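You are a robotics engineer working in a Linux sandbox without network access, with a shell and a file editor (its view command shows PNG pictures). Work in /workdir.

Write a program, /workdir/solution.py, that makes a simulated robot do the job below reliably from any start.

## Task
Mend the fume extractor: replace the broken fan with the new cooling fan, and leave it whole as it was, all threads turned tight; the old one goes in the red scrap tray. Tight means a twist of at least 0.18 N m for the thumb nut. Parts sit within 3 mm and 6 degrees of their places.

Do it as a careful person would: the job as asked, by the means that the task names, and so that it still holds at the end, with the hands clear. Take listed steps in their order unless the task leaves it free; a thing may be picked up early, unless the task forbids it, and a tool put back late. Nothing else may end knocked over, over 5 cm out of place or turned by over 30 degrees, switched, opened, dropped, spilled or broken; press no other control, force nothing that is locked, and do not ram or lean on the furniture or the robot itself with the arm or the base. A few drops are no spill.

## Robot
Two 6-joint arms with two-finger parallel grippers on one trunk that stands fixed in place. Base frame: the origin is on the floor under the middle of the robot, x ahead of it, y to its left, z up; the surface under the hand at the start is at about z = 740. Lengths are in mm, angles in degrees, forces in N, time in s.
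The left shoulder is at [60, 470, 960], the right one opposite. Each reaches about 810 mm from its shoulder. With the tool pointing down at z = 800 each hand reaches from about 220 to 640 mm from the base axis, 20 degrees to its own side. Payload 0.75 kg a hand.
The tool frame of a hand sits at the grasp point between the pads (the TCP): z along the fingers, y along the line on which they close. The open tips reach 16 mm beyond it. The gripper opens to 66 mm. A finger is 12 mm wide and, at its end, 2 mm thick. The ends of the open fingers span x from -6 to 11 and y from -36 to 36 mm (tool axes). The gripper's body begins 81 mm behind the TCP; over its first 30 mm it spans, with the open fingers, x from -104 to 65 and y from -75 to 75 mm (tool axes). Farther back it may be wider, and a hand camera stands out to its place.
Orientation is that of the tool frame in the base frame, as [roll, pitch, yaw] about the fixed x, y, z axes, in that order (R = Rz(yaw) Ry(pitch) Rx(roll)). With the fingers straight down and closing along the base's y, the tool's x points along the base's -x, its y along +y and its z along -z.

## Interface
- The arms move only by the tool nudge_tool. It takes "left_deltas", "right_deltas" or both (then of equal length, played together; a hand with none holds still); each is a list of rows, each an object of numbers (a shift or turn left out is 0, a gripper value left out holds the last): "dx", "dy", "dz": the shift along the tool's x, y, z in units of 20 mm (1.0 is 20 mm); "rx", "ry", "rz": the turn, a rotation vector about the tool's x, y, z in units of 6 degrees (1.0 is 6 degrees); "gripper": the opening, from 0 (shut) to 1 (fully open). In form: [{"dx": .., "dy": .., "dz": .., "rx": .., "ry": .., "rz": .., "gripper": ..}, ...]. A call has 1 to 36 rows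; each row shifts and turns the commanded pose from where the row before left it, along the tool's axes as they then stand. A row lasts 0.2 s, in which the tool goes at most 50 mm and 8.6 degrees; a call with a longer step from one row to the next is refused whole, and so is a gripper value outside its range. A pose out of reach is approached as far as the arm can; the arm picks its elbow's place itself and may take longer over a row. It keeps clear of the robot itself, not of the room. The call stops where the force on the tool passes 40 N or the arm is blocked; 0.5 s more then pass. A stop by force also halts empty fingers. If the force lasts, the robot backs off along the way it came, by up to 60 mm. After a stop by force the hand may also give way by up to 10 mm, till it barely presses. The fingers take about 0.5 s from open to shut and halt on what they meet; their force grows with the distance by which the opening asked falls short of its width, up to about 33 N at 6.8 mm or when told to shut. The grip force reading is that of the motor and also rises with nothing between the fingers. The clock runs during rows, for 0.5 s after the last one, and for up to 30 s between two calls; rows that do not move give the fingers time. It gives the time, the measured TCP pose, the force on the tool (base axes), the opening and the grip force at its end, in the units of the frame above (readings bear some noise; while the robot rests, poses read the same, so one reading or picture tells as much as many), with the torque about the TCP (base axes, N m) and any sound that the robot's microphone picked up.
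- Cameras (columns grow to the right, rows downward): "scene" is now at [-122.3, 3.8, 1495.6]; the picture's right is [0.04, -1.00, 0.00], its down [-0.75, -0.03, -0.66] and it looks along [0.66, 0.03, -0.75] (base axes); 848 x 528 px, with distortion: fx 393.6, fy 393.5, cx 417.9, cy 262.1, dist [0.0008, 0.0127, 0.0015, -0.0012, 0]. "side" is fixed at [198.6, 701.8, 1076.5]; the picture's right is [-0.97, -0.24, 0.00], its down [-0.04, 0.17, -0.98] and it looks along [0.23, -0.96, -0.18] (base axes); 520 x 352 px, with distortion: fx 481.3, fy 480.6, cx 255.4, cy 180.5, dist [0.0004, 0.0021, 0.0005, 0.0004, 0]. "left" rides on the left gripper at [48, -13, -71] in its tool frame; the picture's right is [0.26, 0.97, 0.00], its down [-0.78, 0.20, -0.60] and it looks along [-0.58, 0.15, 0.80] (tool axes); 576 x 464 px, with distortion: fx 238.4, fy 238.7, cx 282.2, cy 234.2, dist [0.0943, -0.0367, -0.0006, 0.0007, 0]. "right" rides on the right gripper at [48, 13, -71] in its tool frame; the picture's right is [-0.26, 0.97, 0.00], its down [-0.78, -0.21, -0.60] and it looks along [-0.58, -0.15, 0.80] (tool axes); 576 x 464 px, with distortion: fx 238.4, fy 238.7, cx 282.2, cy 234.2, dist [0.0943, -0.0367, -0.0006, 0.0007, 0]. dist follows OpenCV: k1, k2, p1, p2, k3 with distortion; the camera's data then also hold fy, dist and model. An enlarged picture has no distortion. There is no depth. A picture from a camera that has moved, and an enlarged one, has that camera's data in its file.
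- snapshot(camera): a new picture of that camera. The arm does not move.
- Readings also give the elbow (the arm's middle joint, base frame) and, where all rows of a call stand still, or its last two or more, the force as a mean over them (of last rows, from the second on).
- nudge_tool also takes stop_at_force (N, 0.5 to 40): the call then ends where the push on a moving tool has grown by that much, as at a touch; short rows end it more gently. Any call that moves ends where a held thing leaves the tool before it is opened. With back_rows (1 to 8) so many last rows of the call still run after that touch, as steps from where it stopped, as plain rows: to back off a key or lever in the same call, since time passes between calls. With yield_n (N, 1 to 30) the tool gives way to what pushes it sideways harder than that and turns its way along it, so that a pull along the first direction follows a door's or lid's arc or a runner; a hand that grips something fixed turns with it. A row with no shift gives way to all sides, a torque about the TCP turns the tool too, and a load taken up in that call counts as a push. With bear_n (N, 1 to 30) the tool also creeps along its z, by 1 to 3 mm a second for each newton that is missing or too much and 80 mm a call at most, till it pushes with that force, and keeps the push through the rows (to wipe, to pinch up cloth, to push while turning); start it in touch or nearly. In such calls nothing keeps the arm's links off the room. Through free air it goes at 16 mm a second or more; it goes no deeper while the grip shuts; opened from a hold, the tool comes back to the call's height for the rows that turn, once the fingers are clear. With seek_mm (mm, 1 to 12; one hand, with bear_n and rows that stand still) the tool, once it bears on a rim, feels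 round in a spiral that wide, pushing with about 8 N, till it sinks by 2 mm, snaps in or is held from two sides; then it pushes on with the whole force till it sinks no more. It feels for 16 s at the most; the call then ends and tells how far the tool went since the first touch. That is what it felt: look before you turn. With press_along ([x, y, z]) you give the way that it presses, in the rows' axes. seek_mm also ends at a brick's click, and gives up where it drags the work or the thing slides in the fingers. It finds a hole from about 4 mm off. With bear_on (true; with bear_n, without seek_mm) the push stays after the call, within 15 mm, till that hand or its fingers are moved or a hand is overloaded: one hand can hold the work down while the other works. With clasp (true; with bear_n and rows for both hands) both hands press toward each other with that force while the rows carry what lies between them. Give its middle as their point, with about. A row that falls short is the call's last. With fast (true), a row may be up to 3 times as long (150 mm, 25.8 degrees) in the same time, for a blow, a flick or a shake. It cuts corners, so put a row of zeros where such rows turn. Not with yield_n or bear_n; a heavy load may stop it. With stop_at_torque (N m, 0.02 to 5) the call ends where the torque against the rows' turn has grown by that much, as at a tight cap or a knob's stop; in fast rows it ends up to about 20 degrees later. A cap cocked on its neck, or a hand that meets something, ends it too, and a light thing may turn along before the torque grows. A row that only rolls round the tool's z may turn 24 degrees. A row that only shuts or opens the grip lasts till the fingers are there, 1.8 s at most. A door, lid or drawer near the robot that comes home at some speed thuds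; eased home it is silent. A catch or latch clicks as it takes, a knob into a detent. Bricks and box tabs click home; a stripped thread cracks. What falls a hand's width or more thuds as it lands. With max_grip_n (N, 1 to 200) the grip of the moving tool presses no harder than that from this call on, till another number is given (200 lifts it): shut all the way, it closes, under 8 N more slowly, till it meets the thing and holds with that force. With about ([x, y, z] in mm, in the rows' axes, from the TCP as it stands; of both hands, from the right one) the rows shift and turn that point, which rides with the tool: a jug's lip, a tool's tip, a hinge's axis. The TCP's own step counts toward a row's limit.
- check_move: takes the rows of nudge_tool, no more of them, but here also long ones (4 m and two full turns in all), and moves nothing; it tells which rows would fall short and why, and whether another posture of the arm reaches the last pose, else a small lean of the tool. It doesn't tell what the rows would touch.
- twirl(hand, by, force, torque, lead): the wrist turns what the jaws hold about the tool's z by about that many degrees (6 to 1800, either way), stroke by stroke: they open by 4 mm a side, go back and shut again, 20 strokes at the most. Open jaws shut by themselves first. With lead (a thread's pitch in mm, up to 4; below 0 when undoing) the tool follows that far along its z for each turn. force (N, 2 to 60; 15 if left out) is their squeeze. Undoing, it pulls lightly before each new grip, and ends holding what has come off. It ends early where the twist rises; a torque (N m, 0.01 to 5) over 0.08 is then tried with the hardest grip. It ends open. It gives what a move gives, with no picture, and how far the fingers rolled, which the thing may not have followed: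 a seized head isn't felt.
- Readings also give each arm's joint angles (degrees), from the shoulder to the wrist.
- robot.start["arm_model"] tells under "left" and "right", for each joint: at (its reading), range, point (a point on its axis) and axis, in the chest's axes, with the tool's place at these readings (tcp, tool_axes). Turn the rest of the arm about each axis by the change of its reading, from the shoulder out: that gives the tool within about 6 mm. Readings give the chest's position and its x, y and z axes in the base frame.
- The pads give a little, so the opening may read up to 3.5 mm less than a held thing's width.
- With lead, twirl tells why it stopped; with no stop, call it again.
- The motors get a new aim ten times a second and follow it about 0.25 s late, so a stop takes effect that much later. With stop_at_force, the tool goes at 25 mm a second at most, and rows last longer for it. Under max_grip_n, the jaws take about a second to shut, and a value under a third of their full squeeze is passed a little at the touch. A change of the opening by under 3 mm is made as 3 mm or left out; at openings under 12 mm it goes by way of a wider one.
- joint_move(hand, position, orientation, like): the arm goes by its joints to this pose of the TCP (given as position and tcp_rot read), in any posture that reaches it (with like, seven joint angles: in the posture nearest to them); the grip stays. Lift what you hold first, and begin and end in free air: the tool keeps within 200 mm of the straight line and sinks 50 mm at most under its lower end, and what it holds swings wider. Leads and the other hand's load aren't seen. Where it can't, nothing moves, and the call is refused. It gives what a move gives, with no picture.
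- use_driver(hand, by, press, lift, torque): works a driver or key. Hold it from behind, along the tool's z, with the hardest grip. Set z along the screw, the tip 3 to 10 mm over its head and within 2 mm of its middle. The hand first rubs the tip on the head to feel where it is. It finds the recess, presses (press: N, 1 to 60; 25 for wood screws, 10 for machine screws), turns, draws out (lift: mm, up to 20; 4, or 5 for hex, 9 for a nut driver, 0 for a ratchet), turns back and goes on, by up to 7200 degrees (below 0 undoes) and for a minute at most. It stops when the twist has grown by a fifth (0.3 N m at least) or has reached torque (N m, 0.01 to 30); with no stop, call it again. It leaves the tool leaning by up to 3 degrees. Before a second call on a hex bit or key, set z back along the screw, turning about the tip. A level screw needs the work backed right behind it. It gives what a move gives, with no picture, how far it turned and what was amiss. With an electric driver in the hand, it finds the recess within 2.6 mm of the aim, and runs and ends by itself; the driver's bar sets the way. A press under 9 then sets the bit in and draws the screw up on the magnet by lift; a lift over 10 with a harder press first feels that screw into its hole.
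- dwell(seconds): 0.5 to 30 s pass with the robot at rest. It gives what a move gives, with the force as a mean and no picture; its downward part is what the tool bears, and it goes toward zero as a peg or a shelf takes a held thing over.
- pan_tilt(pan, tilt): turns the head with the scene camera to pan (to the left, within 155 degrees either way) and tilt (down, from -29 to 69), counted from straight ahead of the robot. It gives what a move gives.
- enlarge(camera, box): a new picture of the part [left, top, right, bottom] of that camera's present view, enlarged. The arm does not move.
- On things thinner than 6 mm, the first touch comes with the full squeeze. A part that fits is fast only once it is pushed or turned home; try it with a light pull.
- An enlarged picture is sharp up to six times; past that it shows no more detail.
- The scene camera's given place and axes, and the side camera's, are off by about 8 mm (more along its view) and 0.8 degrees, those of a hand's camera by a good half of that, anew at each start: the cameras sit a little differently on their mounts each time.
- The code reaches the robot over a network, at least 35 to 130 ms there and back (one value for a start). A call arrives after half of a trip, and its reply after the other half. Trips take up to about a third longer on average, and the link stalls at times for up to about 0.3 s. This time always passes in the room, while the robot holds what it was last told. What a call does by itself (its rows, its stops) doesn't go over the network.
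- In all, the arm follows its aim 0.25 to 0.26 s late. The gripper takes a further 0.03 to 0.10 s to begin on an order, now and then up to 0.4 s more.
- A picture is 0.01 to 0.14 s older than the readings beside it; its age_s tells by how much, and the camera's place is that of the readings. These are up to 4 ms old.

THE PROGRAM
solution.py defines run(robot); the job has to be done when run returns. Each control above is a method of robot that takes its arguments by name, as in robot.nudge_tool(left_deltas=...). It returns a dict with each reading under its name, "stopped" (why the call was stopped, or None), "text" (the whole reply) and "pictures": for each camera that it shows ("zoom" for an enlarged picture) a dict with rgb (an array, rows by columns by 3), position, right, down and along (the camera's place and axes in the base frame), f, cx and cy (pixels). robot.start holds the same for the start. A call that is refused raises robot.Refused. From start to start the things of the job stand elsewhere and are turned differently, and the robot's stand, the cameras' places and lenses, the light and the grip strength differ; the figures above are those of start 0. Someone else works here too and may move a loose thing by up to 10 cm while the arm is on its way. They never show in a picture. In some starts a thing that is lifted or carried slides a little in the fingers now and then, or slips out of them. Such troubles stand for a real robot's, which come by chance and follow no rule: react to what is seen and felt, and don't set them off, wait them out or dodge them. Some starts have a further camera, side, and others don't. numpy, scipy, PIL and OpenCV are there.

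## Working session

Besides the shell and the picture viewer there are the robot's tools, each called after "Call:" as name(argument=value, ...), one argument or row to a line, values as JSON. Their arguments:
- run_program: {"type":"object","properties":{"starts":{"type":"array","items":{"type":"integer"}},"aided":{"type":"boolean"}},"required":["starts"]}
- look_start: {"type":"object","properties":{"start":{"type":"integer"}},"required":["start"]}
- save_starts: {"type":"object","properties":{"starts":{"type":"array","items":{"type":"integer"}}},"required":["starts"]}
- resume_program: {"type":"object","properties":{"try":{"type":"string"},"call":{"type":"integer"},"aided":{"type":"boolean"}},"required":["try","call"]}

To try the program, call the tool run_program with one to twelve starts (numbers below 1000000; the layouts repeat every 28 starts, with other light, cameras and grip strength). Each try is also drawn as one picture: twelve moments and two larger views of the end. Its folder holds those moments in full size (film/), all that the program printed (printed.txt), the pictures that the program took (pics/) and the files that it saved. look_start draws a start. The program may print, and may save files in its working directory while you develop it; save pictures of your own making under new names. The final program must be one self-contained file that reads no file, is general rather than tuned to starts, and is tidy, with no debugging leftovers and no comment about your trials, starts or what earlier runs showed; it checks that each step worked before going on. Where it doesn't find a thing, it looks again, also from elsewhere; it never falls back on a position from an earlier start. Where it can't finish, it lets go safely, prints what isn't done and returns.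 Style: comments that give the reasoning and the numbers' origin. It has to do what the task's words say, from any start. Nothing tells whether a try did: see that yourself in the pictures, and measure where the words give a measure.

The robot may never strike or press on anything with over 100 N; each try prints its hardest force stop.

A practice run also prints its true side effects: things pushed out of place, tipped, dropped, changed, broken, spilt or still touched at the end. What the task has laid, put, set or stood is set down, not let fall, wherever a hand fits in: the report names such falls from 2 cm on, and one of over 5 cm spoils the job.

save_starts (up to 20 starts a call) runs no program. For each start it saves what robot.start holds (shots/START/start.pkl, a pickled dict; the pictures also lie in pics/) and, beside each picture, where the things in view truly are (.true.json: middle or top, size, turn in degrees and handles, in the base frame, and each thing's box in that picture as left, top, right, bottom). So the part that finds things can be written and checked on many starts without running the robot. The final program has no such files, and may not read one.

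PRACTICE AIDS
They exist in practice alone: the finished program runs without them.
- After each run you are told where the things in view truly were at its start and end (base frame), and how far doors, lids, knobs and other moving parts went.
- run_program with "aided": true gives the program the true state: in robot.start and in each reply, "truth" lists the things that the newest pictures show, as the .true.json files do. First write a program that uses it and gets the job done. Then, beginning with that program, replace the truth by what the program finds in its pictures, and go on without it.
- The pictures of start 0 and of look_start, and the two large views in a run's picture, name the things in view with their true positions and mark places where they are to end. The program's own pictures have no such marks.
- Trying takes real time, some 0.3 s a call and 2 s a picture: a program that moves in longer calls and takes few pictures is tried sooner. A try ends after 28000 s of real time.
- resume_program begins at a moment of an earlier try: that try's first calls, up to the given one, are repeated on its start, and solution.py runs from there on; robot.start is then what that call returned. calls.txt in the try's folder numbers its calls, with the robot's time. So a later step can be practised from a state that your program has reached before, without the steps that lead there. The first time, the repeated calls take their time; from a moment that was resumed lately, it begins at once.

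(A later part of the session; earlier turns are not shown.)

```bash
cd /workdir/dev; cat p1_*.py p2_*.py
```

```text
import contextlib
import itertools

import cv2
import numpy as np
from scipy.spatial import ConvexHull
from scipy.spatial.transform import Rotation

# ----------------------------------------------------------------------------------------------
# Frames. A pose is a 4 x 4 matrix; lengths are in mm, angles in degrees unless a name says "rad".
# ----------------------------------------------------------------------------------------------


def frame(rot=None, pos=(0, 0, 0)):
    T = np.eye(4)
    if rot is not None:
        T[:3, :3] = rot
    T[:3, 3] = pos
    return T


def shift(x=0.0, y=0.0, z=0.0):
    return frame(pos=(x, y, z))


def turn(axes, angles):
    return frame(Rotation.from_euler(axes, angles, degrees=True).as_matrix())


def upright(pos, yaw):
    return shift(*pos) @ turn("z", yaw)


def inv(T):
    return frame(T[:3, :3].T, -T[:3, :3].T @ T[:3, 3])


def apply(T, points):
    return np.asarray(points, float) @ T[:3, :3].T + T[:3, 3]


def levelled(T, z):
    return upright((T[0, 3], T[1, 3], z), yaw_of(T))


def between(A, B, share):
    return frame((A @ untwist(share * twist(inv(A) @ B)))[:3, :3], A[:3, 3] + share * (B[:3, 3] - A[:3, 3]))


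def twist(T):
    """A small pose as six numbers: its shift, then its rotation vector in radians."""
    return np.r_[T[:3, 3], Rotation.from_matrix(T[:3, :3]).as_rotvec()]


def untwist(v):
    return frame(Rotation.from_rotvec(v[3:]).as_matrix(), v[:3])


def yaw_of(T):
    return float(np.degrees(np.arctan2(T[1, 0], T[0, 0])))


def tilt_of(T):
    """Angle between the pose's z axis and the vertical, whichever way it points."""
    return float(np.degrees(np.arccos(min(1.0, abs(T[2, 2])))))


def angle_of(T):
    return float(np.degrees(np.linalg.norm(twist(T)[3:])))


def near(A, B, distance, angle):
    return norm(A[:3, 3] - B[:3, 3]) < distance and angle_of(inv(A) @ B) < angle


def wrap(angle, period=360.0):
    return (angle + period / 2) % period - period / 2


def norm(v):
    return float(np.linalg.norm(v))


def unit(v):
    v = np.asarray(v, float)
    return v / np.maximum(np.linalg.norm(v, axis=-1, keepdims=True), 1e-9)


# ----------------------------------------------------------------------------------------------
# Pictures and the fitting of shapes to their edges
# ----------------------------------------------------------------------------------------------

# Each edge of a shape says how its inner side differs from its outer one, as weights on the
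# logarithms of red, green and blue. Such differences don't depend on brightness or colour cast.
DARK = (-1 / 3, -1 / 3, -1 / 3)
LIGHT = (1 / 3, 1 / 3, 1 / 3)
DULL = (0.0, 0.0, -1.0)  # black against grey as well as against blue
BLUE = (-1.0, 0.0, 1.0)
WARM = (1.0, 0.0, -1.0)
YELLOW = (0.4, 0.6, -1.0)
RED = (1.0, -1.0, 0.0)
UP = np.array([0.0, 0.0, 1.0])


class View:
    """One picture with its lens and the best guess of its camera's pose."""

    def __init__(self, picture):
        self.rgb = np.asarray(picture["rgb"])
        self.f = np.array([picture["f"], picture.get("fy", picture["f"])], float)
        self.c = np.array([picture["cx"], picture["cy"]], float)
        self.dist = np.array(picture["dist"] if picture.get("dist") is not None else [0] * 5, float)
        axes = np.stack([picture["right"], picture["down"], picture["along"]], 1)
        self.pose = frame(Rotation.from_matrix(axes).as_matrix(), picture["position"])
        self.smooth = cv2.GaussianBlur(self.rgb.astype(np.float32), (0, 0), 0.8)
        self.size = np.array(self.rgb.shape[1::-1], float)
        self.hiders = []  # (shape, pose in the camera's frame) of what may stand in the way

    def lens(self, points):
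        """Pixels of points that are given in the camera's frame."""
        z = np.maximum(points[..., 2], 1.0)
        x, y = np.clip(points[..., 0] / z, -2, 2), np.clip(points[..., 1] / z, -2, 2)
        k1, k2, p1, p2, k3 = self.dist
        r2 = np.minimum(x * x + y * y, 2.6)  # the polynomial folds back outside the picture
        s = 1 + r2 * (k1 + r2 * (k2 + r2 * k3))
        u = x * s + 2 * p1 * x * y + p2 * (r2 + 2 * x * x)
        v = y * s + p1 * (r2 + 2 * y * y) + 2 * p2 * x * y
        return np.stack([u, v], -1) * self.f + self.c

    def project(self, points):
        return self.lens(apply(inv(self.pose), points))

    def box(self, points, margin):
        pixels = self.project(np.reshape(points, (-1, 3)))
        return np.r_[np.maximum(pixels.min(0) - margin, 0), np.minimum(pixels.max(0) + margin, self.size)]

    def rays(self, pixels):
        """Directions in the camera's frame."""
        K = np.array([[self.f[0], 0, self.c[0]], [0, self.f[1], self.c[1]], [0, 0, 1]])
        xy = cv2.undistortPoints(np.asarray(pixels, float).reshape(-1, 1, 2), K, self.dist)[:, 0]
        return np.c_[xy, np.ones(len(xy))]

    def on_level(self, pixels, z):
        rays = self.rays(pixels) @ self.pose[:3, :3].T
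        return self.pose[:3, 3] + rays * ((z - self.pose[2, 3]) / np.minimum(rays[:, 2], -1e-3))[:, None]

    def inside(self, pixels, margin=0.0):
        return np.all((pixels >= margin) & (pixels <= self.size - 1 - margin), axis=-1)

    def hidden(self, points):
        """Which of these points (in the camera's frame) lie behind something that is known."""
        hidden = np.zeros(len(points), bool)
        for other, place in self.hiders:
            hidden |= other.hides(inv(place)[:3, 3], apply(inv(place), points), 0.0)
        return hidden

    def shows(self, points):
        points = apply(inv(self.pose), points)
        return (points[:, 2] > 15) & self.inside(self.lens(points), 1) & ~self.hidden(points)

    def tones(self, points):
        """Logarithms of red, green and blue where these points lie; 12 keeps the grain in black down."""
        return np.log(self.colours(self.project(points)) + 12)

    def colours(self, pixels):
        pixels = np.asarray(pixels, np.float32)
        grid = pixels.reshape(-1, pixels.shape[-2], 2)
        out = cv2.remap(self.smooth, grid, None, cv2.INTER_LINEAR, borderMode=cv2.BORDER_REPLICATE)
        return out.reshape(pixels.shape[:-1] + (3,))


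def outline(half_x, half_y, radius, step, centre=(0, 0)):
    """Points and outward normals round a rectangle with rounded corners (or round a circle)."""
    points, normals = [], []
    for k, (sx, sy) in enumerate(((1, 1), (-1, 1), (-1, -1), (1, -1))):
        corner = np.array([sx * (half_x - radius), sy * (half_y - radius)])
        count = max(2, int(round(radius * np.pi / 2 / step)))
        for a in (k + (np.arange(count) + 0.5) / count) * np.pi / 2:
            normals.append([np.cos(a), np.sin(a)])
            points.append(corner + radius * np.array(normals[-1]))
        side = np.array([np.cos((k + 1) * np.pi / 2), np.sin((k + 1) * np.pi / 2)])
        length = 2 * ((half_y if k % 2 else half_x) - radius)
        count = int(round(length / step))
        for s in (np.arange(count) + 0.5) / max(count, 1) * length:
            normals.append(side)
            points.append(corner + radius * side + s * np.array([-side[1], side[0]]))
    return np.array(points) + centre, np.array(normals)


def along_line(start, end, step):
    count = max(1, int(round(norm(np.subtract(end, start)) / step)))
    return np.add(start, np.outer((np.arange(count) + 0.5) / count, np.subtract(end, start)))


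class Shape:
    """The edges by which a thing is known in a picture, and the convex blocks that it fills."""

    def __init__(self):
        # A row: point, direction, a step to the inner side, the normal of the face on that side,
        # the contrast, and how many mm the true edge may lie off the drawn one.
        self.edges = np.zeros((0, 16))
        # The same for round bars, with their radius as a 17th number: their two side lines
        # depend on where they are seen from.
        self.rods = np.zeros((0, 17))
        self.blocks = []  # each a set of planes: outward normal and distance
        self.tops = np.zeros((0, 3))  # points on its upper faces, which a hand must keep clear of

    def add(self, points, along, inward, face, contrast, slack):
        columns = [np.broadcast_to(c, (len(points), 3)) for c in (points, along, inward, face, contrast)]
        self.edges = np.vstack([self.edges, np.hstack(columns + [np.full((len(points), 1), slack)])])

    def ring(self, half_x, half_y, radius, z, contrast, side="top", centre=(0, 0), step=4.0, slack=0.1):
        """A level outline. Its inner side is the flat "top", or the wall "above" or "below" it.

        Only where they stand against the background, a top's outline is a "rim" and a wall's lower end a "foot"."""
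        xy, out = outline(half_x, half_y, radius, step, centre)
        out = np.c_[out, np.zeros(len(out))]
        inward, face = {"top": (-out, UP), "rim": (-out, -out), "above": (UP, out), "below": (-UP, out),
                        "foot": (UP, UP + 0.17 * out)}[side]
        self.add(np.c_[xy, np.full(len(xy), z)], np.cross(UP, out), inward, face, contrast, slack)

    def circle(self, radius, z, contrast, side="top", centre=(0, 0), step=3.0, slack=0.1):
        self.ring(radius, radius, radius, z, contrast, side, centre, step, slack)

    def line(self, start, end, inward, face, contrast, step=3.0, slack=0.1):
        self.add(along_line(start, end, step), unit(np.subtract(end, start)), unit(inward), unit(face), contrast, slack)

    def rod(self, start, end, radius, contrast, step=3.0, slack=0.1):
        points = along_line(start, end, step)
        rest = np.r_[unit(np.subtract(end, start)), np.zeros(6), contrast, slack, radius]
        self.rods = np.vstack([self.rods, np.c_[points, np.tile(rest, (len(points), 1))]])

    def block(self, half_x, half_y, radius, z0, z1, centre=(0, 0)):
        a = np.arange(16) * np.pi / 8
        out = np.c_[np.cos(a), np.sin(a)]
        reach = np.abs(out) @ [half_x - radius, half_y - radius] + radius + out @ np.array(centre, float)
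        self.blocks.append(np.vstack([np.c_[out, np.zeros(16), reach], [0, 0, 1, z1], [0, 0, -1, -z0]]))
        for inset in np.arange(0, min(half_x, half_y), 14.0):
            xy = outline(half_x - inset, half_y - inset, max(radius - inset, 0), 12.0, centre)[0]
            self.tops = np.vstack([self.tops, np.c_[xy, np.full(len(xy), z1)]])

    def hull(self, points):
        self.blocks.append(np.unique(ConvexHull(points).equations.round(6), axis=0) * [1, 1, 1, -1])

    def grown(self, by):
        """Its blocks alone, larger by so many mm all round."""
        shape = Shape()
        shape.blocks = [planes + [0, 0, 0, by] for planes in self.blocks]
        return shape

    def clearance(self, poses, points):
        """For each of its poses, about how far its blocks stay from the points."""
        if len(points) == 0:
            return np.full(len(poses), np.inf)
        local = (points - poses[:, None, :3, 3]) @ poses[:, :3, :3]
        return np.min([(local @ planes[:, :3].T - planes[:, 3]).max(2).min(1) for planes in self.blocks], 0)

    def joined(self, other, pose=np.eye(4)):
        """This shape with another one that stands at `pose` in it."""
        both, edges, rods = Shape(), other.edges.copy(), other.rods.copy()
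        for rows in (edges, rods):
            rows[:, :12] = (rows[:, :12].reshape(-1, 3) @ pose[:3, :3].T).reshape(-1, 12)
            rows[:, :3] += pose[:3, 3]
        both.edges, both.rods = np.vstack([self.edges, edges]), np.vstack([self.rods, rods])
        both.blocks = self.blocks + [(planes * [1, 1, 1, -1]) @ inv(pose) * [1, 1, 1, -1] for planes in other.blocks]
        both.tops = np.vstack([self.tops, apply(pose, other.tops)])
        return both

    def edges_from(self, eye):
        rows = [self.edges]
        to_eye, along, radius = eye - self.rods[:, :3], self.rods[:, 3:6], self.rods[:, 16:]
        across = to_eye - along * np.sum(to_eye * along, 1, keepdims=True)
        near = np.minimum(radius / np.maximum(np.linalg.norm(across, axis=1, keepdims=True), 1e-6), 0.9)
        for sign in (-1, 1):
            out = near * unit(across) + sign * np.sqrt(1 - near ** 2) * np.cross(along, unit(across))
            rows.append(np.c_[self.rods[:, :3] + radius * out, along, -out, unit(across), self.rods[:, 12:16]])
        rows = np.vstack(rows)
        # a face that is seen at under 7 degrees is too narrow to give a clean edge
        return rows[np.sum(unit(eye - rows[:, :3]) * rows[:, 9:12], 1) > 0.12]

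    def hides(self, eye, points, grown):
        """Which points can't be seen from the eye, with the blocks grown by so many mm."""
        hidden = np.zeros(len(points), bool)
        for planes in self.blocks:
            room = planes[:, 3] + grown - points @ planes[:, :3].T
            rate = (eye - points) @ planes[:, :3].T
            t = room / np.where(np.abs(rate) < 1e-9, 1e-9, rate)
            enter = np.max(np.where(rate < -1e-9, t, 0), 1)
            leave = np.min(np.where(rate < -1e-9, 1, t), 1)
            hidden |= enter < np.minimum(leave, 1)
        return hidden


def visible_edges(view, shape, seen, margin=3.0):
    """The shape's edges that the view shows when the shape stands at `seen` in the camera's frame.

    Gives their points in the camera's frame, their pixels, their normals in the picture (pointing
    to the inner side), contrasts and slacks."""
    eye = inv(seen)[:3, 3]
    rows = shape.edges_from(eye)
    rows = rows[~shape.hides(eye, rows[:, :3], -0.35)]
    points = apply(seen, rows[:, :3])
    pixels = view.lens(points)
    keep = (points[:, 2] > 15) & view.inside(pixels, margin) & ~view.hidden(points)
    rows, points, pixels = rows[keep], points[keep], pixels[keep]
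    along = unit(view.lens(points + 0.1 * rows[:, 3:6] @ seen[:3, :3].T) - pixels)
    inward = view.lens(points + 0.1 * rows[:, 6:9] @ seen[:3, :3].T) - pixels
    normals = np.c_[-along[:, 1], along[:, 0]]
    normals *= np.where(np.sum(normals * inward, 1) < 0, -1, 1)[:, None]
    return points, pixels, normals, rows[:, 12:15], rows[:, 15]


def edge_candidates(view, pixels, normals, contrasts, reach):
    """Up to three edges of the right kind within `reach` pixels along each normal.

    Gives their offsets in pixels and their strengths (0 where there is none)."""
    span = int(np.ceil(reach)) + 4
    steps = np.arange(-span, span + 1.0)
    along = np.c_[-normals[:, 1], normals[:, 0]]
    line = pixels[:, None] + steps[:, None] * normals[:, None]
    colour = sum(view.colours(line + k * along[:, None]) for k in (-1.2, 0, 1.2)) / 3
    tone = np.einsum("nsc,nc->ns", np.log(colour + 12), contrasts)
    rise = np.zeros_like(tone)
    rise[:, 2:-2] = tone[:, 4:] - tone[:, :-4]
    # The place comes from the plain colour gradient, since the logarithm would pull it to the dark side.
    slope = np.zeros_like(tone)
    slope[:, 1:-1] = np.linalg.norm(colour[:, 2:] - colour[:, :-2], axis=2)
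    peak = np.zeros(tone.shape, bool)
    peak[:, 1:-1] = (slope[:, 1:-1] >= slope[:, :-2]) & (slope[:, 1:-1] > slope[:, 2:])
    strength = np.where(peak & (rise > 0.09) & (np.abs(steps) <= span - 4) & view.inside(line, 1), rise, 0)
    best = np.clip(np.argsort(-strength, 1)[:, :3], 1, 2 * span - 1)
    before, at, after = (np.take_along_axis(slope, best + k, 1) for k in (-1, 0, 1))
    fraction = np.clip(0.5 * (before - after) / np.minimum(before - 2 * at + after, -1e-6), -0.5, 0.5)
    strength = np.take_along_axis(strength, best, 1)
    return steps[best] + fraction, np.where(strength > 0.3 * strength[:, :1], strength, 0)


class Fit:
    """What a fit found: the pose, the share of visible edges that matched, and its firmness."""

    def __init__(self, pose, share=0.0, count=0, information=np.zeros((6, 6))):
        self.pose, self.share, self.count, self.information = pose, share, count, information


def fit_shape(view, shape, guess, spread, reaches, prior=None):
    """Move the shape from `guess` (base frame) till its edges lie on those in the view.

    spread: how far (three mm, three degrees, in the shape's axes) the pose may lie from `prior`.
    reaches: how many mm around each edge is searched, round by round."""
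    pose, prior = guess, guess if prior is None else prior
    stiffness = np.diag(1 / np.maximum(np.r_[spread[:3], np.radians(spread[3:])], 1e-4) ** 2)
    for reach in reaches:
        seen = inv(view.pose) @ pose
        points, pixels, normals, contrasts, slack = visible_edges(view, shape, seen)
        if len(points) < 12:
            return Fit(pose)
        scale = view.f[0] / np.median(points[:, 2])
        window, noise = max(reach * scale, 2.5), np.hypot(0.35, slack * scale)
        offsets, strengths = edge_candidates(view, pixels, normals, contrasts, window)
        local = apply(inv(seen), points)
        moves = [np.broadcast_to(e, local.shape) for e in np.eye(3)] + [np.cross(e, local) / 50 for e in np.eye(3)]
        slopes = [np.sum((view.lens(points + 0.05 * m @ seen[:3, :3].T) - pixels) * normals, 1) / 0.05 for m in moves]
        slopes = np.stack(slopes, 1) * [1, 1, 1, 50, 50, 50]
        step, away = np.zeros(6), twist(inv(prior) @ pose)
        for width in (1.0, 0.7, 0.5, 0.35, 0.25):
            # Each sample pulls toward its nearest candidate, the less the farther off that is.
            limit = np.maximum(window * width * 1.3, 3.5 * noise)
            misses = np.where(strengths > 0, offsets - (slopes @ step)[:, None], 1e6)
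            miss = np.take_along_axis(misses, np.argmin(np.abs(misses), 1)[:, None], 1)[:, 0]
            weights = np.maximum(1 - (miss / limit) ** 2, 0) ** 2 / np.maximum(noise, limit / 5) ** 2
            weights *= 0.25  # neighbouring samples share their errors
            information = slopes.T @ (weights[:, None] * slopes)
            step += np.linalg.solve(information + stiffness, slopes.T @ (weights * miss) - stiffness @ (away + step))
        pose = pose @ untwist(step)
    matched = np.abs(miss) < 3 * noise
    return Fit(pose, float(matched.mean()), int(matched.sum()), information)


def slide_shape(view, shape, guess, reach):
    """Slide the shape's picture by up to `reach` mm to where most edges fit; gives pose and score."""
    seen = inv(view.pose) @ guess
    points, pixels, normals, contrasts, _ = visible_edges(view, shape, seen)
    if len(points) < 8:
        return guess, 0.0
    pick = np.linspace(0, len(points) - 1, min(len(points), 160)).astype(int)
    pixels, normals, contrasts = pixels[pick], normals[pick], contrasts[pick]
    middle = points.mean(0)
    scale = view.f[0] / middle[2]
    gap = max(2.0, reach * scale / 14)
    steps = np.arange(-14, 15) * min(gap, reach * scale / 14)
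    slides = np.stack(np.meshgrid(steps, steps), -1).reshape(-1, 2)
    at = pixels[:, None] + slides
    rise = np.log((view.colours(at + gap * normals[:, None]) + 12) / (view.colours(at - gap * normals[:, None]) + 12))
    scores = np.clip(np.einsum("nsc,nc->ns", rise, contrasts), -0.3, 0.5).mean(0) / 0.5
    best = np.argmax(scores)
    before, after = unit(view.rays(view.lens(middle) + np.array([[0, 0], slides[best]])))
    return view.pose @ untwist(np.r_[0, 0, 0, np.cross(before, after)]) @ seen, float(scores[best])


def sight(view, plain, full, guess, reach, spread, tries=12):
    """Fit a shape that may be up to `reach` mm from the guess: right there, else roughly first.

    Parallel edges can trap a fit, so a poor one is tried again from starts scattered within the spread."""
    fine, scatter = (3, 2, 1.5, 0.8, 0.6), np.random.default_rng(0)
    fits = [fit_shape(view, full, guess, spread, fine)]
    for k in range(tries):
        if max(fit.share for fit in fits) < (0.88 if k < 6 else 0.75):
            start = guess @ untwist((k > 1) * scatter.normal(0, 0.6, 6) * np.r_[spread[:3], np.radians(spread[3:])])
            start = slide_shape(view, plain, start, reach)[0] if k else start
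            rough = fit_shape(view, plain, start, spread, (6, 4, 3, 2) if reach > 6 else (3, 2))
            fits.append(fit_shape(view, full, rough.pose, spread, fine, start if k < 2 else rough.pose))
    return max(fits, key=lambda fit: fit.share - 0.004 * norm(fit.pose[:3, 3] - guess[:3, 3]) - 0.008 * angle_of(inv(guess) @ fit.pose))
```

```bash
cd /workdir/dev; cat p3_*.py p4_*.py
```

```text
# ----------------------------------------------------------------------------------------------
# Arm kinematics
# ----------------------------------------------------------------------------------------------


class Chain:
    """Forward and inverse kinematics of one arm, from robot.start["arm_model"]."""

    def __init__(self, model, chest):
        self.used = [k for k, (low, high) in enumerate(model["range"]) if high > low]
        self.home = np.array(model["at"], float)[self.used]
        self.range = np.array(model["range"], float)[self.used]
        self.points = apply(chest, np.array(model["point"], float)[self.used])
        self.axes = unit(np.array(model["axis"], float)[self.used] @ chest[:3, :3].T)
        axes = Rotation.from_matrix(np.array(model["tool_axes"], float).T).as_matrix()
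        self.tool = chest @ frame(axes, model["tcp"])

    def joints(self, q):
        """The tool's pose, and each joint's point and axis."""
        turns = Rotation.from_rotvec(self.axes * np.radians(q - self.home)[:, None]).as_matrix()
        T, points, axes = np.eye(4), [], []
        for rot, point, axis in zip(turns, self.points, self.axes):
            points.append(apply(T, point))
            axes.append(T[:3, :3] @ axis)
            T = T @ frame(rot, point - rot @ point)
        return T @ self.tool, np.array(points), np.array(axes)

    def pose(self, q):
        return self.joints(q)[0]

    def solve(self, goal, q):
        """Joint angles near q that give this pose, or None where there are none."""
        q = np.array(q, float)
        for _ in range(60):
            T, points, axes = self.joints(q)
            miss = np.r_[goal[:3, 3] - T[:3, 3], 200 * twist(goal @ inv(T))[3:]]
            if norm(miss) < 0.01:
                return q
            J = np.vstack([np.cross(axes, T[:3, 3] - points).T, 200 * axes.T])
            step = np.degrees(np.linalg.solve(J.T @ J + np.eye(6), J.T @ miss))
            q += step * min(1.0, 20 / max(np.abs(step).max(), 1e-9))
            q = np.clip(q, self.range[:, 0], self.range[:, 1])
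        return None


# ----------------------------------------------------------------------------------------------
# The things. Sizes were measured in close pictures. Each frame has its origin under the middle
# of the thing, z up, and x along its length.
# ----------------------------------------------------------------------------------------------

BOARD_Z = 748.0  # the bench at 740 and the 8 mm parts board on it
DECK_Z = 40.0  # top of the extractor's base, where the fans and the shroud stand
STACK_H = 47.0  # shroud 24, filter 13, grille 10
STUD_X, STUD_TOP = 65.0, 99.0
FAN_X, FAN_H = 25.5, 20.0
SIDES = (-1, 1)
SQUARE = ((1, 1), (-1, 1), (-1, -1), (1, -1))
NUT_H, NUT_R = 14.0, 12.5
TRAY_FLOOR = 4.0
BOARD_HALF = np.array([320.0, 150.0])
TIP = 16.0  # the fingertips reach this far beyond the TCP
PAD = np.array([2.5, 0.0, 9.0])  # the middle of the patch where a finger touches, in the tool frame


def make_base():
    shape = Shape()
    # a 180 x 84 mm box with edges rounded to 4 mm
    for z in (36.0, 5.0):
        for s in (-1, 1):
            shape.rod((-86, 38 * s, z), (86, 38 * s, z), 4, BLUE, 4, 0.15 if z > 20 else 0.7)
            shape.rod((86 * s, -38, z), (86 * s, 38, z), 4, BLUE, 4, 0.15 if z > 20 else 0.7)
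    corners = [(86 * sx, 38 * sy, z) for sx in (-1, 1) for sy in (-1, 1) for z in (5.0, 36.0)]
    for low, high in zip(corners[::2], corners[1::2]):
        shape.rod(low, high, 4, BLUE, 4, 0.15)
    shape.block(90, 42, 4, 0, DECK_Z)
    ways = unit([w for w in np.ndindex(3, 3, 3) if w != (1, 1, 1)] - np.ones(3))
    shape.blocks[0] = np.c_[ways, np.max(ways @ np.transpose(corners), 1) + 3.9]
    for side in SIDES:
        shape.circle(21.5, DECK_Z, DULL, centre=(side * FAN_X, 0))  # the vent under a fan
        shape.block(3, 3, 3, DECK_Z, STUD_TOP, centre=(side * STUD_X, 0))
    return shape


def make_layer(height, contrast, side="top"):
    """What shroud, filter and grille have in common: the outline, and the holes for the studs."""
    shape = Shape()
    shape.ring(76, 29, 5.7, height, contrast, side, slack=0.15)
    for s in SIDES:
        shape.circle(3.35, height, DARK, centre=(s * STUD_X, 0), step=1.8)
    shape.block(76, 29, 5.7, 0, height)
    return shape


def make_shroud():
    shape = make_layer(24, WARM, "rim")
    shape.ring(76, 29, 5.7, 0, WARM, "above", slack=0.15)
    for side in SIDES:
        shape.circle(22.25, 24, DARK, centre=(side * FAN_X, 0))
    return shape


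def make_filter():
    shape = make_layer(13, LIGHT)
    shape.ring(53.6, 24.7, 1.5, 13, DARK, slack=0.2)
    return shape


def make_grille(slots=True):
    shape = make_layer(10, BLUE, "rim")
    shape.ring(76, 29, 5.7, 0, BLUE, "above", slack=0.15)
    add_slots(shape, 10, slots)
    return shape


def add_slots(shape, z, wanted):
    for k in range(12 if wanted else 0):
        shape.ring(2.87, 22.76, 2.87, z, DARK, centre=((k - 5.5) * 8.594, 0), step=6)


def make_stack(slots=True):
    """Shroud, filter and grille, one on the other."""
    shape = Shape()
    shape.ring(76, 29, 5.7, 0, WARM, "above", slack=0.15)
    shape.ring(76, 29, 5.7, 24, WARM, "below")
    shape.ring(76, 29, 5.7, 37, BLUE, "above")
    shape.ring(76, 29, 5.7, STACK_H, BLUE, slack=0.15)
    add_slots(shape, STACK_H, slots)
    shape.block(76, 29, 5.7, 0, STACK_H)
    return shape


def make_nut():
    shape = Shape()
    shape.circle(NUT_R, NUT_H, YELLOW, step=2)
    shape.circle(3.3, NUT_H, DARK, step=1.3)
    shape.rod((0, 0, 4), (0, 0, NUT_H), NUT_R, YELLOW, 2, 0.25)
    shape.block(NUT_R - 0.2, NUT_R - 0.2, NUT_R - 0.2, 3, NUT_H)
    return shape


def make_tumbled_nut():
    """As it looks from any side: a 10 mm disc, with a 4 mm boss under it. The lower half is drawn upside down."""
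    upper, lower = Shape(), Shape()
    for half, foot in ((upper, 4), (lower, 0)):
        half.circle(NUT_R, foot + 10, YELLOW, "rim", step=2)
        half.circle(NUT_R, foot, YELLOW, "foot", step=2, slack=0.25)
        half.circle(3.3, NUT_H, DARK, step=1.0)
    upper.rod((0, 0, 4), (0, 0, NUT_H), NUT_R, YELLOW, 2, 0.25)
    upper.block(NUT_R - 0.2, NUT_R - 0.2, NUT_R - 0.2, 4, NUT_H)
    lower.block(6.8, 6.8, 6.8, 10, NUT_H)
    return upper.joined(lower, turned_over(NUT_H))


def make_tumbled_fan():
    """Its frame alone, which is alike on both faces, and dark even against the red tray."""
    half, dim = Shape(), (-0.55, 0.0, -0.45)
    half.ring(25, 25, 3.5, FAN_H, dim, "rim", step=3, slack=0.2)
    half.ring(25, 25, 3.5, 0, dim, "foot", step=3, slack=0.3)
    half.circle(23.05, FAN_H, DARK, step=5)
    for sx, sy in SQUARE:
        half.circle(2.0, FAN_H, DARK, centre=(20 * sx, 20 * sy), step=1.2)
        half.rod((21.5 * sx, 21.5 * sy, FAN_H / 2), (21.5 * sx, 21.5 * sy, FAN_H - 1), 3.5, dim)
    half.block(25, 25, 3.5, 0, FAN_H)
    return half.joined(half, turned_over(FAN_H))


def make_fan(white=True):
    shape = Shape()
    shape.ring(25, 25, 3.5, FAN_H, DULL, "rim", step=3)
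    shape.ring(25, 25, 3.5, FAN_H, DARK, "below", step=3)
    shape.ring(25, 25, 3.5, 0, DARK, "above", step=3, slack=0.3)
    shape.circle(23.05, FAN_H, DARK, step=3)
    for sx, sy in SQUARE:
        shape.circle(2.0, FAN_H, DARK, centre=(20 * sx, 20 * sy), step=1.2)
        shape.rod((21.5 * sx, 21.5 * sy, 1), (21.5 * sx, 21.5 * sy, FAN_H - 1), 3.5, DULL)
    if white:
        shape.circle(10.25, 18.25, LIGHT, slack=0.2)
    shape.block(25, 25, 3.5, 0, 18.25)
    return shape


def make_tray():
    shape = Shape()
    shape.ring(55, 50, 9, 30, RED, "rim", step=5, slack=0.6)
    shape.ring(54, 49, 9, 0, RED, "above", step=5, slack=1.2)
    for sx, sy in SQUARE:
        shape.rod((46 * sx, 41 * sy, 3), (46 * sx, 41 * sy, 27), 8.7, RED, 5, 1.0)
    shape.block(54, 49, 9, 0, TRAY_FLOOR)
    for s in SIDES:
        shape.block(2, 47, 2, 0, 29.5, centre=(52.5 * s, 0))
        shape.block(52, 2, 2, 0, 29.5, centre=(0, 47.5 * s))
    return shape


def make_board():
    """The parts board, which is less green than the mat; its frame lies in its top face."""
    shape = Shape()
    shape.ring(*BOARD_HALF, 12, 0, RED, "rim", step=12, slack=0.3)
    shape.ring(*BOARD_HALF, 12, -8, RED, "above", step=12, slack=0.5)
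    return shape


def make_fingers(gap):
    """The outline of both fingers as their own camera sees it, in the tool frame."""
    shape = Shape()
    for s in (-1, 1):
        def at(x, y, z):
            return np.array([x, s * (gap / 2 + y), z])
        face = (48, 0, -71)
        shape.line(at(7.9, 3.0, 14), at(12.75, 13.3, -10), (0, -s, 0), face, DARK, 2, 0.05)
        shape.line(at(6.0, -0.08, TIP), at(-0.8, -0.08, TIP), (0, s, -1), face, DARK, 0.6, 0.05)
        shape.line(at(-3.0, 0.12, 14), at(-13.05, 2.86, -14), (1, s, 0), face, DARK, 2, 0.05)
    return shape


def make_jaws(gap):
    """Blocks a little larger than the fingers."""
    shape = Shape()
    for s in SIDES:
        rims = ((TIP + 0.7, -3, 8.3, -0.7, 3), (-14, -14.5, 15, 2, 16.5), (-32, -21, 20, 3.5, 25))
        shape.hull([(x, s * (gap / 2 + y), z) for z, *xy in rims for x in xy[:2] for y in xy[2:]])
        shape.hull([(x, s * (gap / 2 + y), z) for x in (-25, 27) for y in (2, 32) for z in (-32, -81)])
    return shape


def make_gripper():
    """The gripper's body as the robot's data give it, and a housing round its camera."""
    shape = Shape()
    shape.hull([(x, y, z) for x in (-104, 65) for y in (-75, 75) for z in (-81, -230)])
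    shape.hull([(x, y, z) for x in (25, 75) for y in (-35, 35) for z in (-52, -110)])
    return shape


def turned_over(height):
    return shift(z=height) @ turn("x", 180)


def nut_seat(side, lift=0.0):
    return shift(side * STUD_X, 0, DECK_Z + STACK_H + lift)


def fan_seat(side, lift=0.0):
    return shift(side * FAN_X, 0, DECK_Z + lift)


BASE, STACK, PLAIN_STACK, NUT = make_base(), make_stack(), make_stack(False), make_nut()
WHITE_FAN, ANY_FAN, TRAY, BOARD, GRIPPER = make_fan(), make_fan(False), make_tray(), make_board(), make_gripper()
TUMBLED_NUT, TUMBLED_FAN = make_tumbled_nut(), make_tumbled_fan()
```

```bash
cd /workdir/dev; cat p5_*.py
```

```text
# ----------------------------------------------------------------------------------------------
# One arm: where it truly is, and how it gets somewhere
# ----------------------------------------------------------------------------------------------

DOWN = turn("y", 180)  # the tool pointing down, its camera on the -x side
ROW_KEYS = ("dx", "dy", "dz", "rx", "ry", "rz")
ARM, WRIST = 605.0, 199.7  # from the shoulder to the wrist when stretched, and from there to the TCP
# Degrees by which each joint stays behind its command, measured by moving to and fro at 500 mm
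# of reach: SAG whichever way it moved, DRAG in the way it moved.
SAG = np.array([0.0, -1.25, -0.37, 0.0, 0.0, 0.0])
DRAG = np.array([0.11, 0.93, 0.48, 0.17, 0.24, 0.12])
STIFFNESS = np.array([200.0, 200.0, 200.0, 40.0, 40.0, 10.0])  # N m per radian


class Trouble(Exception):
    """A step did not go as planned."""


class Link:
    """The robot with its latest readings."""

    def __init__(self, robot):
        self.robot, self.state = robot, robot.start

    def call(self, name, **arguments):
        try:
            reply = getattr(self.robot, name)(**arguments)
        except self.robot.Refused as refusal:
            raise Trouble(f"{name} was refused: {refusal}") from None
        if "left_position" in reply:
            self.state = reply
        return reply

    def picture(self, camera, box=None):
        if box is None:
            return View(self.call("snapshot", camera=camera)["pictures"][camera])
        return View(self.call("enlarge", camera=camera, box=[int(round(b)) for b in box])["pictures"]["zoom"])


class Hand:
    def __init__(self, link, name):
        self.link, self.name, self.side = link, name, 1 if name == "left" else -1
        start = link.state
        chest = frame(np.array(start["chest axes"], float).T, start["chest position"])
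        self.chain = Chain(start["arm_model"][name], chest)
        self.aim = self.chain.home.copy()  # the commanded pose, as joint angles
        self.mount = shift(48, -13 * self.side, -71) @ turn("xyz", [-36.64, 0, 90 - 14.84 * self.side])
        # The true pose is that of the readings with six joint offsets (radians) and a shift (mm).
        self.error = np.zeros(9)
        self.doubt = np.diag(np.r_[np.radians([0.6, 0.6, 0.8, 2, 2, 3]), 15, 15, 6] ** 2)
        self.fixed_at = self.angles()
        self.sag, self.drag = np.zeros(6), np.ones(6)  # how this arm differs from SAG and DRAG
        self.heading = np.zeros(6)  # which way each joint is being pulled
        self.camera = View(start["pictures"][name])

    def read(self, what):
        return self.link.state[f"{self.name}_{what}"]

    def angles(self):
        return np.array(self.read("joint angles"), float)[self.chain.used]

    def fine_angles(self):
        """The joint angles that go with the pose reading, which is the finer one in position."""
        q = self.chain.solve(self.reading(), self.angles())
        return self.angles() if q is None else q

    def gap(self):
        return float(self.read("finger_gap"))

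    def reading(self):
        return shift(*self.read("position")) @ turn("xyz", self.read("tcp_rot"))

    def pose_at(self, q):
        """Where the tool truly is at these joint readings."""
        return shift(*self.error[6:]) @ self.chain.pose(q + np.degrees(self.error[:6]))

    def angles_at(self, goal, q):
        """The joint readings near q at which it is truly at the goal, or None."""
        offsets = np.degrees(self.error[:6])
        q = self.chain.solve(shift(*-self.error[6:]) @ goal, q + offsets)
        return None if q is None else q - offsets

    def pose(self):
        """Where the tool truly is now."""
        q = self.angles()
        return self.pose_at(q) @ inv(self.chain.pose(q)) @ self.reading()

    def wrist(self, goals):
        """The way from the shoulder to the wrist, for one pose of the tool or many."""
        return goals[..., :3, 3] - WRIST * goals[..., :3, 2] - self.error[6:] - self.chain.points[1]

    def bearing(self, goals):
        wrist = self.wrist(goals)
        return np.degrees(np.arctan2(wrist[..., 1], wrist[..., 0]))

    def posture(self, goals):
        """About how far the wrist is bent down and its last joint is turned from the middle.

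        Upper arm and forearm are nearly of one length, which tells the forearm's way."""
        wrist = self.wrist(goals)
        across, stretch = unit(np.cross(UP, wrist)), np.minimum(np.linalg.norm(wrist, axis=-1, keepdims=True) / ARM, 1)
        forearm = stretch * unit(wrist) + np.sqrt(1 - stretch ** 2) * np.cross(across, unit(wrist))
        hinge = np.cross(forearm, goals[..., :3, 2])
        bend = np.arctan2(np.sum(hinge * across, -1), np.sum(forearm * goals[..., :3, 2], -1))
        roll = np.arctan2(-np.sum(hinge * goals[..., :3, 0], -1), np.sum(hinge * goals[..., :3, 1], -1))
        return np.degrees(bend), np.degrees(roll)

    def slack(self, goals):
        """By how many mm the wrist stays within the stretched arm's length."""
        return ARM - np.linalg.norm(self.wrist(goals), axis=-1)

    def drawn_in(self, goal, slack):
        """The goal, moved level toward the shoulder as far as it takes to have that slack."""
        wrist = self.wrist(goal)
        beyond = norm(wrist[:2]) - np.sqrt((ARM - slack) ** 2 - wrist[2] ** 2)
        return shift(*-max(beyond, 0) * unit(wrist[:2])) @ goal

    def solve(self, goal):
        """The joint readings for a goal, with the elbow up and the wrist bent down."""
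        guess = [-self.side * self.bearing(goal), 15, 75, 0, 90, np.clip(self.side * self.posture(goal)[1], -170, 170)]
        q = self.angles_at(goal, np.array(guess)) if self.slack(goal) > 3 else None
        if q is None or np.any((q < self.chain.range[:, 0] + 1) | (q > self.chain.range[:, 1] - 1)):
            raise Trouble(f"the {self.name} hand can't reach {np.round(goal[:3, 3])}")
        return q

    def rows(self, start, end):
        """The rows from one command to the next, each with the command that it ends at."""
        rolls = np.allclose(start[:5], end[:5], atol=1e-9)
        most = 23.5 if rolls else 8.0  # a row may turn by 8.6 degrees, or roll by 24, and go 50 mm
        for count in itertools.count(max(1, int(np.ceil(np.abs(end - start).max() / most)))):
            aims = np.linspace(start, end, count + 1)
            poses = [self.chain.pose(q) for q in aims]
            steps = np.array([twist(inv(before) @ after) for before, after in zip(poses, poses[1:])])
            steps[:, 3:] = np.degrees(steps[:, 3:])
            if all(norm(step[:3]) < 45 and norm(step[3:]) < most + 0.1 for step in steps):
                rows = [dict(zip(ROW_KEYS, (step / [20, 20, 20, 6, 6, 6]).tolist())) for step in steps]
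                return [({"rz": row["rz"]} if rolls else row, aim) for row, aim in zip(rows, aims[1:])]

    def play(self, path, opening=None, **options):
        """Command joint angles one after the other; a lone number in the path is a gap for the fingers.

        opening: a gap that they take on the way. Tells whether an asked-for stop on torque came."""
        plan, aim, self.heading = [], self.aim, np.zeros(6)
        for end in path:
            plan += [({"gripper": min(end / 66, 1.0)}, aim)] if np.isscalar(end) else self.rows(aim, end)
            aim = plan[-1][1]
        if opening is not None:
            plan[0][0]["gripper"] = opening / 66
        for first in range(0, len(plan), 36):
            rows, aims = zip(*plan[first:first + 36])
            stopped = self.link.call("nudge_tool", **{f"{self.name}_deltas": list(rows)}, **options)["stopped"]
            self.aim = aims[-1]
            if stopped:
                self.rebase()
                if "torque" in stopped and "stop_at_torque" in options:
                    return True
                raise Trouble(f"the {self.name} hand was stopped: {stopped}")
        return False

    def line(self, start, end, step, level):
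        """Joint angles along a straight line, in steps that fit a row.

        A leaning tool that turns round by its last joint would tip its load. With `level` the lean
        turns round with it, and the arm draws in where that takes more reach."""
        A, B = self.pose_at(start), self.pose_at(end)
        poses = [self.pose_at(q) for q in np.linspace(start, end, 5)]
        turned = sum(angle_of(inv(a) @ b) for a, b in zip(poses, poses[1:]))
        count = max(1, int(np.ceil(max(norm(B[:3, 3] - A[:3, 3]) / step, turned / 7.0))))
        path = []
        for share in np.arange(1, count + 1) / count:
            q, mean = start + share * (end - start), A + share * (B - A)
            goal = frame(self.pose_at(q)[:3, :3], mean[:3, 3])
            if level:
                up = goal[:3, :3] @ unit(mean[2, :3])
                goal[:3, :3] = Rotation.from_rotvec(unit(np.cross(up, UP)) * np.arccos(min(up[2], 1))).as_matrix() @ goal[:3, :3]
                goal = self.drawn_in(goal, min(self.slack(A), self.slack(B), 20))
            straight = self.angles_at(goal, q)
            path.append(q if straight is None else straight)
        return path

    def friction(self, q):
        """A joint comes to rest short of its command: by a sag, plus a drag in the way it moved."""
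        _, points, _ = self.chain.joints(q)
        load = norm((points[4] - points[1])[:2]) / 500  # the shoulder's grows with the arm's lever
        return SAG * [1, load, 1, 1, 1, 1] + self.sag, DRAG * [1, load, 1, 1, 1, 1] * self.drag

    def rest(self):
        """The command that holds the arm where it is, with no joint pulling."""
        q = self.fine_angles()
        return q + self.friction(q)[0]

    def pushing(self, q, force):
        """What to add to the command so that the tool pushes with this force (N, base axes)."""
        T, points, axes = self.chain.joints(q)
        return np.degrees(np.cross(axes, T[:3, 3] - points) @ force / 1000 / STIFFNESS)

    def rebase(self):
        """Rows only add to the last command, so set that to a known pose."""
        self.aim = self.rest()
        pose = self.chain.pose(self.aim)
        self.link.call("joint_move", hand=self.name, position=pose[:3, 3].tolist(),
                       orientation=Rotation.from_matrix(pose[:3, :3]).as_euler("xyz", degrees=True).tolist(),
                       like=[float(a) for a in self.read("joint angles")])

    def move(self, *goals, opening=None, step=30.0, force=None, level=False):
        """Go along straight lines, each joint commanded ahead by what its friction holds back.

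        force: what the tool is to push with. Without one it touches nothing, so a miss tells of friction."""
        path, aims = [self.fine_angles()], []
        for goal in goals:
            first = len(path) - 1
            path += self.line(path[-1], self.solve(goal), step, level)
            for k in range(first + 1, len(path)):
                sag, drag = self.friction(path[k])
                heading = np.clip((path[k] - path[max(first, k - 8)]) / 0.08, -1, 1)
                aims.append(path[k] + sag + heading * drag + (0 if force is None else self.pushing(path[k], force)))
        self.play(aims + aims[-1:], opening)
        self.heading = np.trunc(heading)
        if force is None:
            short = np.clip(path[-1] - self.fine_angles(), -DRAG, DRAG)
            self.sag += 0.2 * short
            self.drag = np.clip(self.drag + 0.1 * heading * short / DRAG, 0.5, 1.6)

    def miss(self, goal):
        return self.pose()[:3, 3] - goal[:3, 3]

    def creep(self, change):
        """Turn the joints by small angles. One that goes on as before keeps its lag, so friction doesn't matter."""
        q, way = self.fine_angles(), np.sign(change) * (np.abs(change) > 0.02)
        sag, drag = self.friction(q)
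        heading = np.where(way == 0, self.heading, way)
        self.play([np.where(way == 0, self.aim, np.where(way == self.heading, self.aim, q + sag + 0.7 * way * drag) + change)] * 2)
        self.heading = heading

    def trim(self, pose, goal, sink=0.0):
        """Bring a pose that rides with the tool to the goal, sideways and in yaw, and `sink` mm down.

        The wrist does the former, since its short lever gives the finest steps, and the shoulder the latter."""
        _, points, axes = self.chain.joints(self.fine_angles())
        slopes = np.vstack([np.radians(np.cross(axes, pose[:3, 3] - self.error[6:] - points)).T, axes[:, 2]])
        change = np.array([0, -sink / slopes[2, 1], 0, 0, 0, 0])
        miss = np.r_[pose[:3, 3] - goal[:3, 3], np.degrees(twist(pose @ inv(goal))[5])] + slopes @ change
        change[3:] = np.linalg.solve(slopes[[0, 1, 3], 3:], -miss[[0, 1, 3]])
        self.creep(change)

    def place(self, goal, step=8.0, within=0.8, height=1.5, tries=4):
        """Move, and correct till the tool is so near sideways and in height."""
        for _ in range(tries):
            miss = self.miss(goal)
            if abs(miss[2]) > height or norm(miss[:2]) > 2.5 or angle_of(inv(goal) @ self.pose()) > 2:
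                self.move(goal, step=step)
            elif norm(miss[:2]) > within:
                self.trim(self.pose(), goal)

    def seek(self):
        """Press the load straight down and feel round in a small spiral till it sinks."""
        self.link.call("nudge_tool", **{f"{self.name}_deltas": [{"dz": 0.0}] * 4}, bear_n=6, seek_mm=3,
                       press_along=(-self.reading()[2, :3]).tolist())
        self.rebase()

    def rolled(self, aim, angle):
        """The command that rolls the tool about its z; a positive angle tightens a thread."""
        return aim - [0, 0, 0, 0, 0, self.side * angle]

    def view(self, box=None):
        view = self.link.picture(self.name, box)
        view.pose = self.pose() @ self.mount
        view.hiders = [(make_jaws(self.gap()), inv(self.mount))]
        return view

    def close_view(self, points):
        """An enlarged picture that holds these points."""
        self.camera.pose = self.pose() @ self.mount
        return self.view(self.camera.box(points, 14))

    def find_fingers(self, least):
        """Learn how the camera sits on its mount from where it sees the open fingers, if that share of their edges fits."""
        view, fingers = self.view([150, 110, 430, 300]), make_fingers(self.gap())
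        view.pose, view.hiders = self.mount, []
        fits = [fit_shape(view, fingers, slide_shape(view, fingers, shift(z=depth), 13)[0], [5, 5, 5, 0.4, 0.4, 0.4],
                          (4, 3, 2, 1, 0.6, 0.5), np.eye(4)) for depth in range(-15, 16, 3)]
        fit = max(fits, key=lambda fit: fit.share)
        if fit.share < least:
            raise Trouble(f"the {self.name} hand's camera does not show its fingers well")
        self.mount = inv(fit.pose) @ self.mount

    def fix(self, view, expected, doubt, fit):
        """A thing was expected here, within `doubt` (three mm, three degrees), and seen at fit.pose.

        Shares the difference between the arm's error and the thing (a Kalman step); gives its new pose."""
        q = self.angles()
        moved = min(1.0, 0.15 + np.abs(q - self.fixed_at).max() / 25)
        # The joints' play and sag change with the posture; the wrist's play is about 1.3 degrees.
        self.doubt += np.diag(np.r_[np.radians([0.25, 0.25, 0.3, 0.7, 0.7, 0.5]), 1, 1, 1] ** 2) * moved ** 2
        _, points, axes = self.chain.joints(q + np.degrees(self.error[:6]))
        back = expected[:3, :3].T
        slopes = np.zeros((6, 9))
        slopes[:3, :6] = back @ np.cross(axes, expected[:3, 3] - self.error[6:] - points).T
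        slopes[3:, :6] = back @ axes.T
        slopes[:3, 6:] = back
        loose = np.diag(np.r_[doubt[:3], np.radians(doubt[3:])] ** 2)
        weight = fit.information @ np.linalg.inv(np.eye(6) + loose @ fit.information)
        self.doubt = np.linalg.inv(np.linalg.inv(self.doubt) + slopes.T @ weight @ slopes)
        seen, before, step = inv(view.pose) @ fit.pose, self.error.copy(), np.zeros(9)
        for _ in range(4):
            miss = twist(inv(expected) @ self.pose() @ self.mount @ seen) - slopes @ step
            step = -self.doubt @ slopes.T @ weight @ miss
            self.error = before + step
        self.fixed_at, view.pose = q, self.pose() @ self.mount
        return expected @ untwist(loose @ weight @ twist(inv(expected) @ view.pose @ seen))
```

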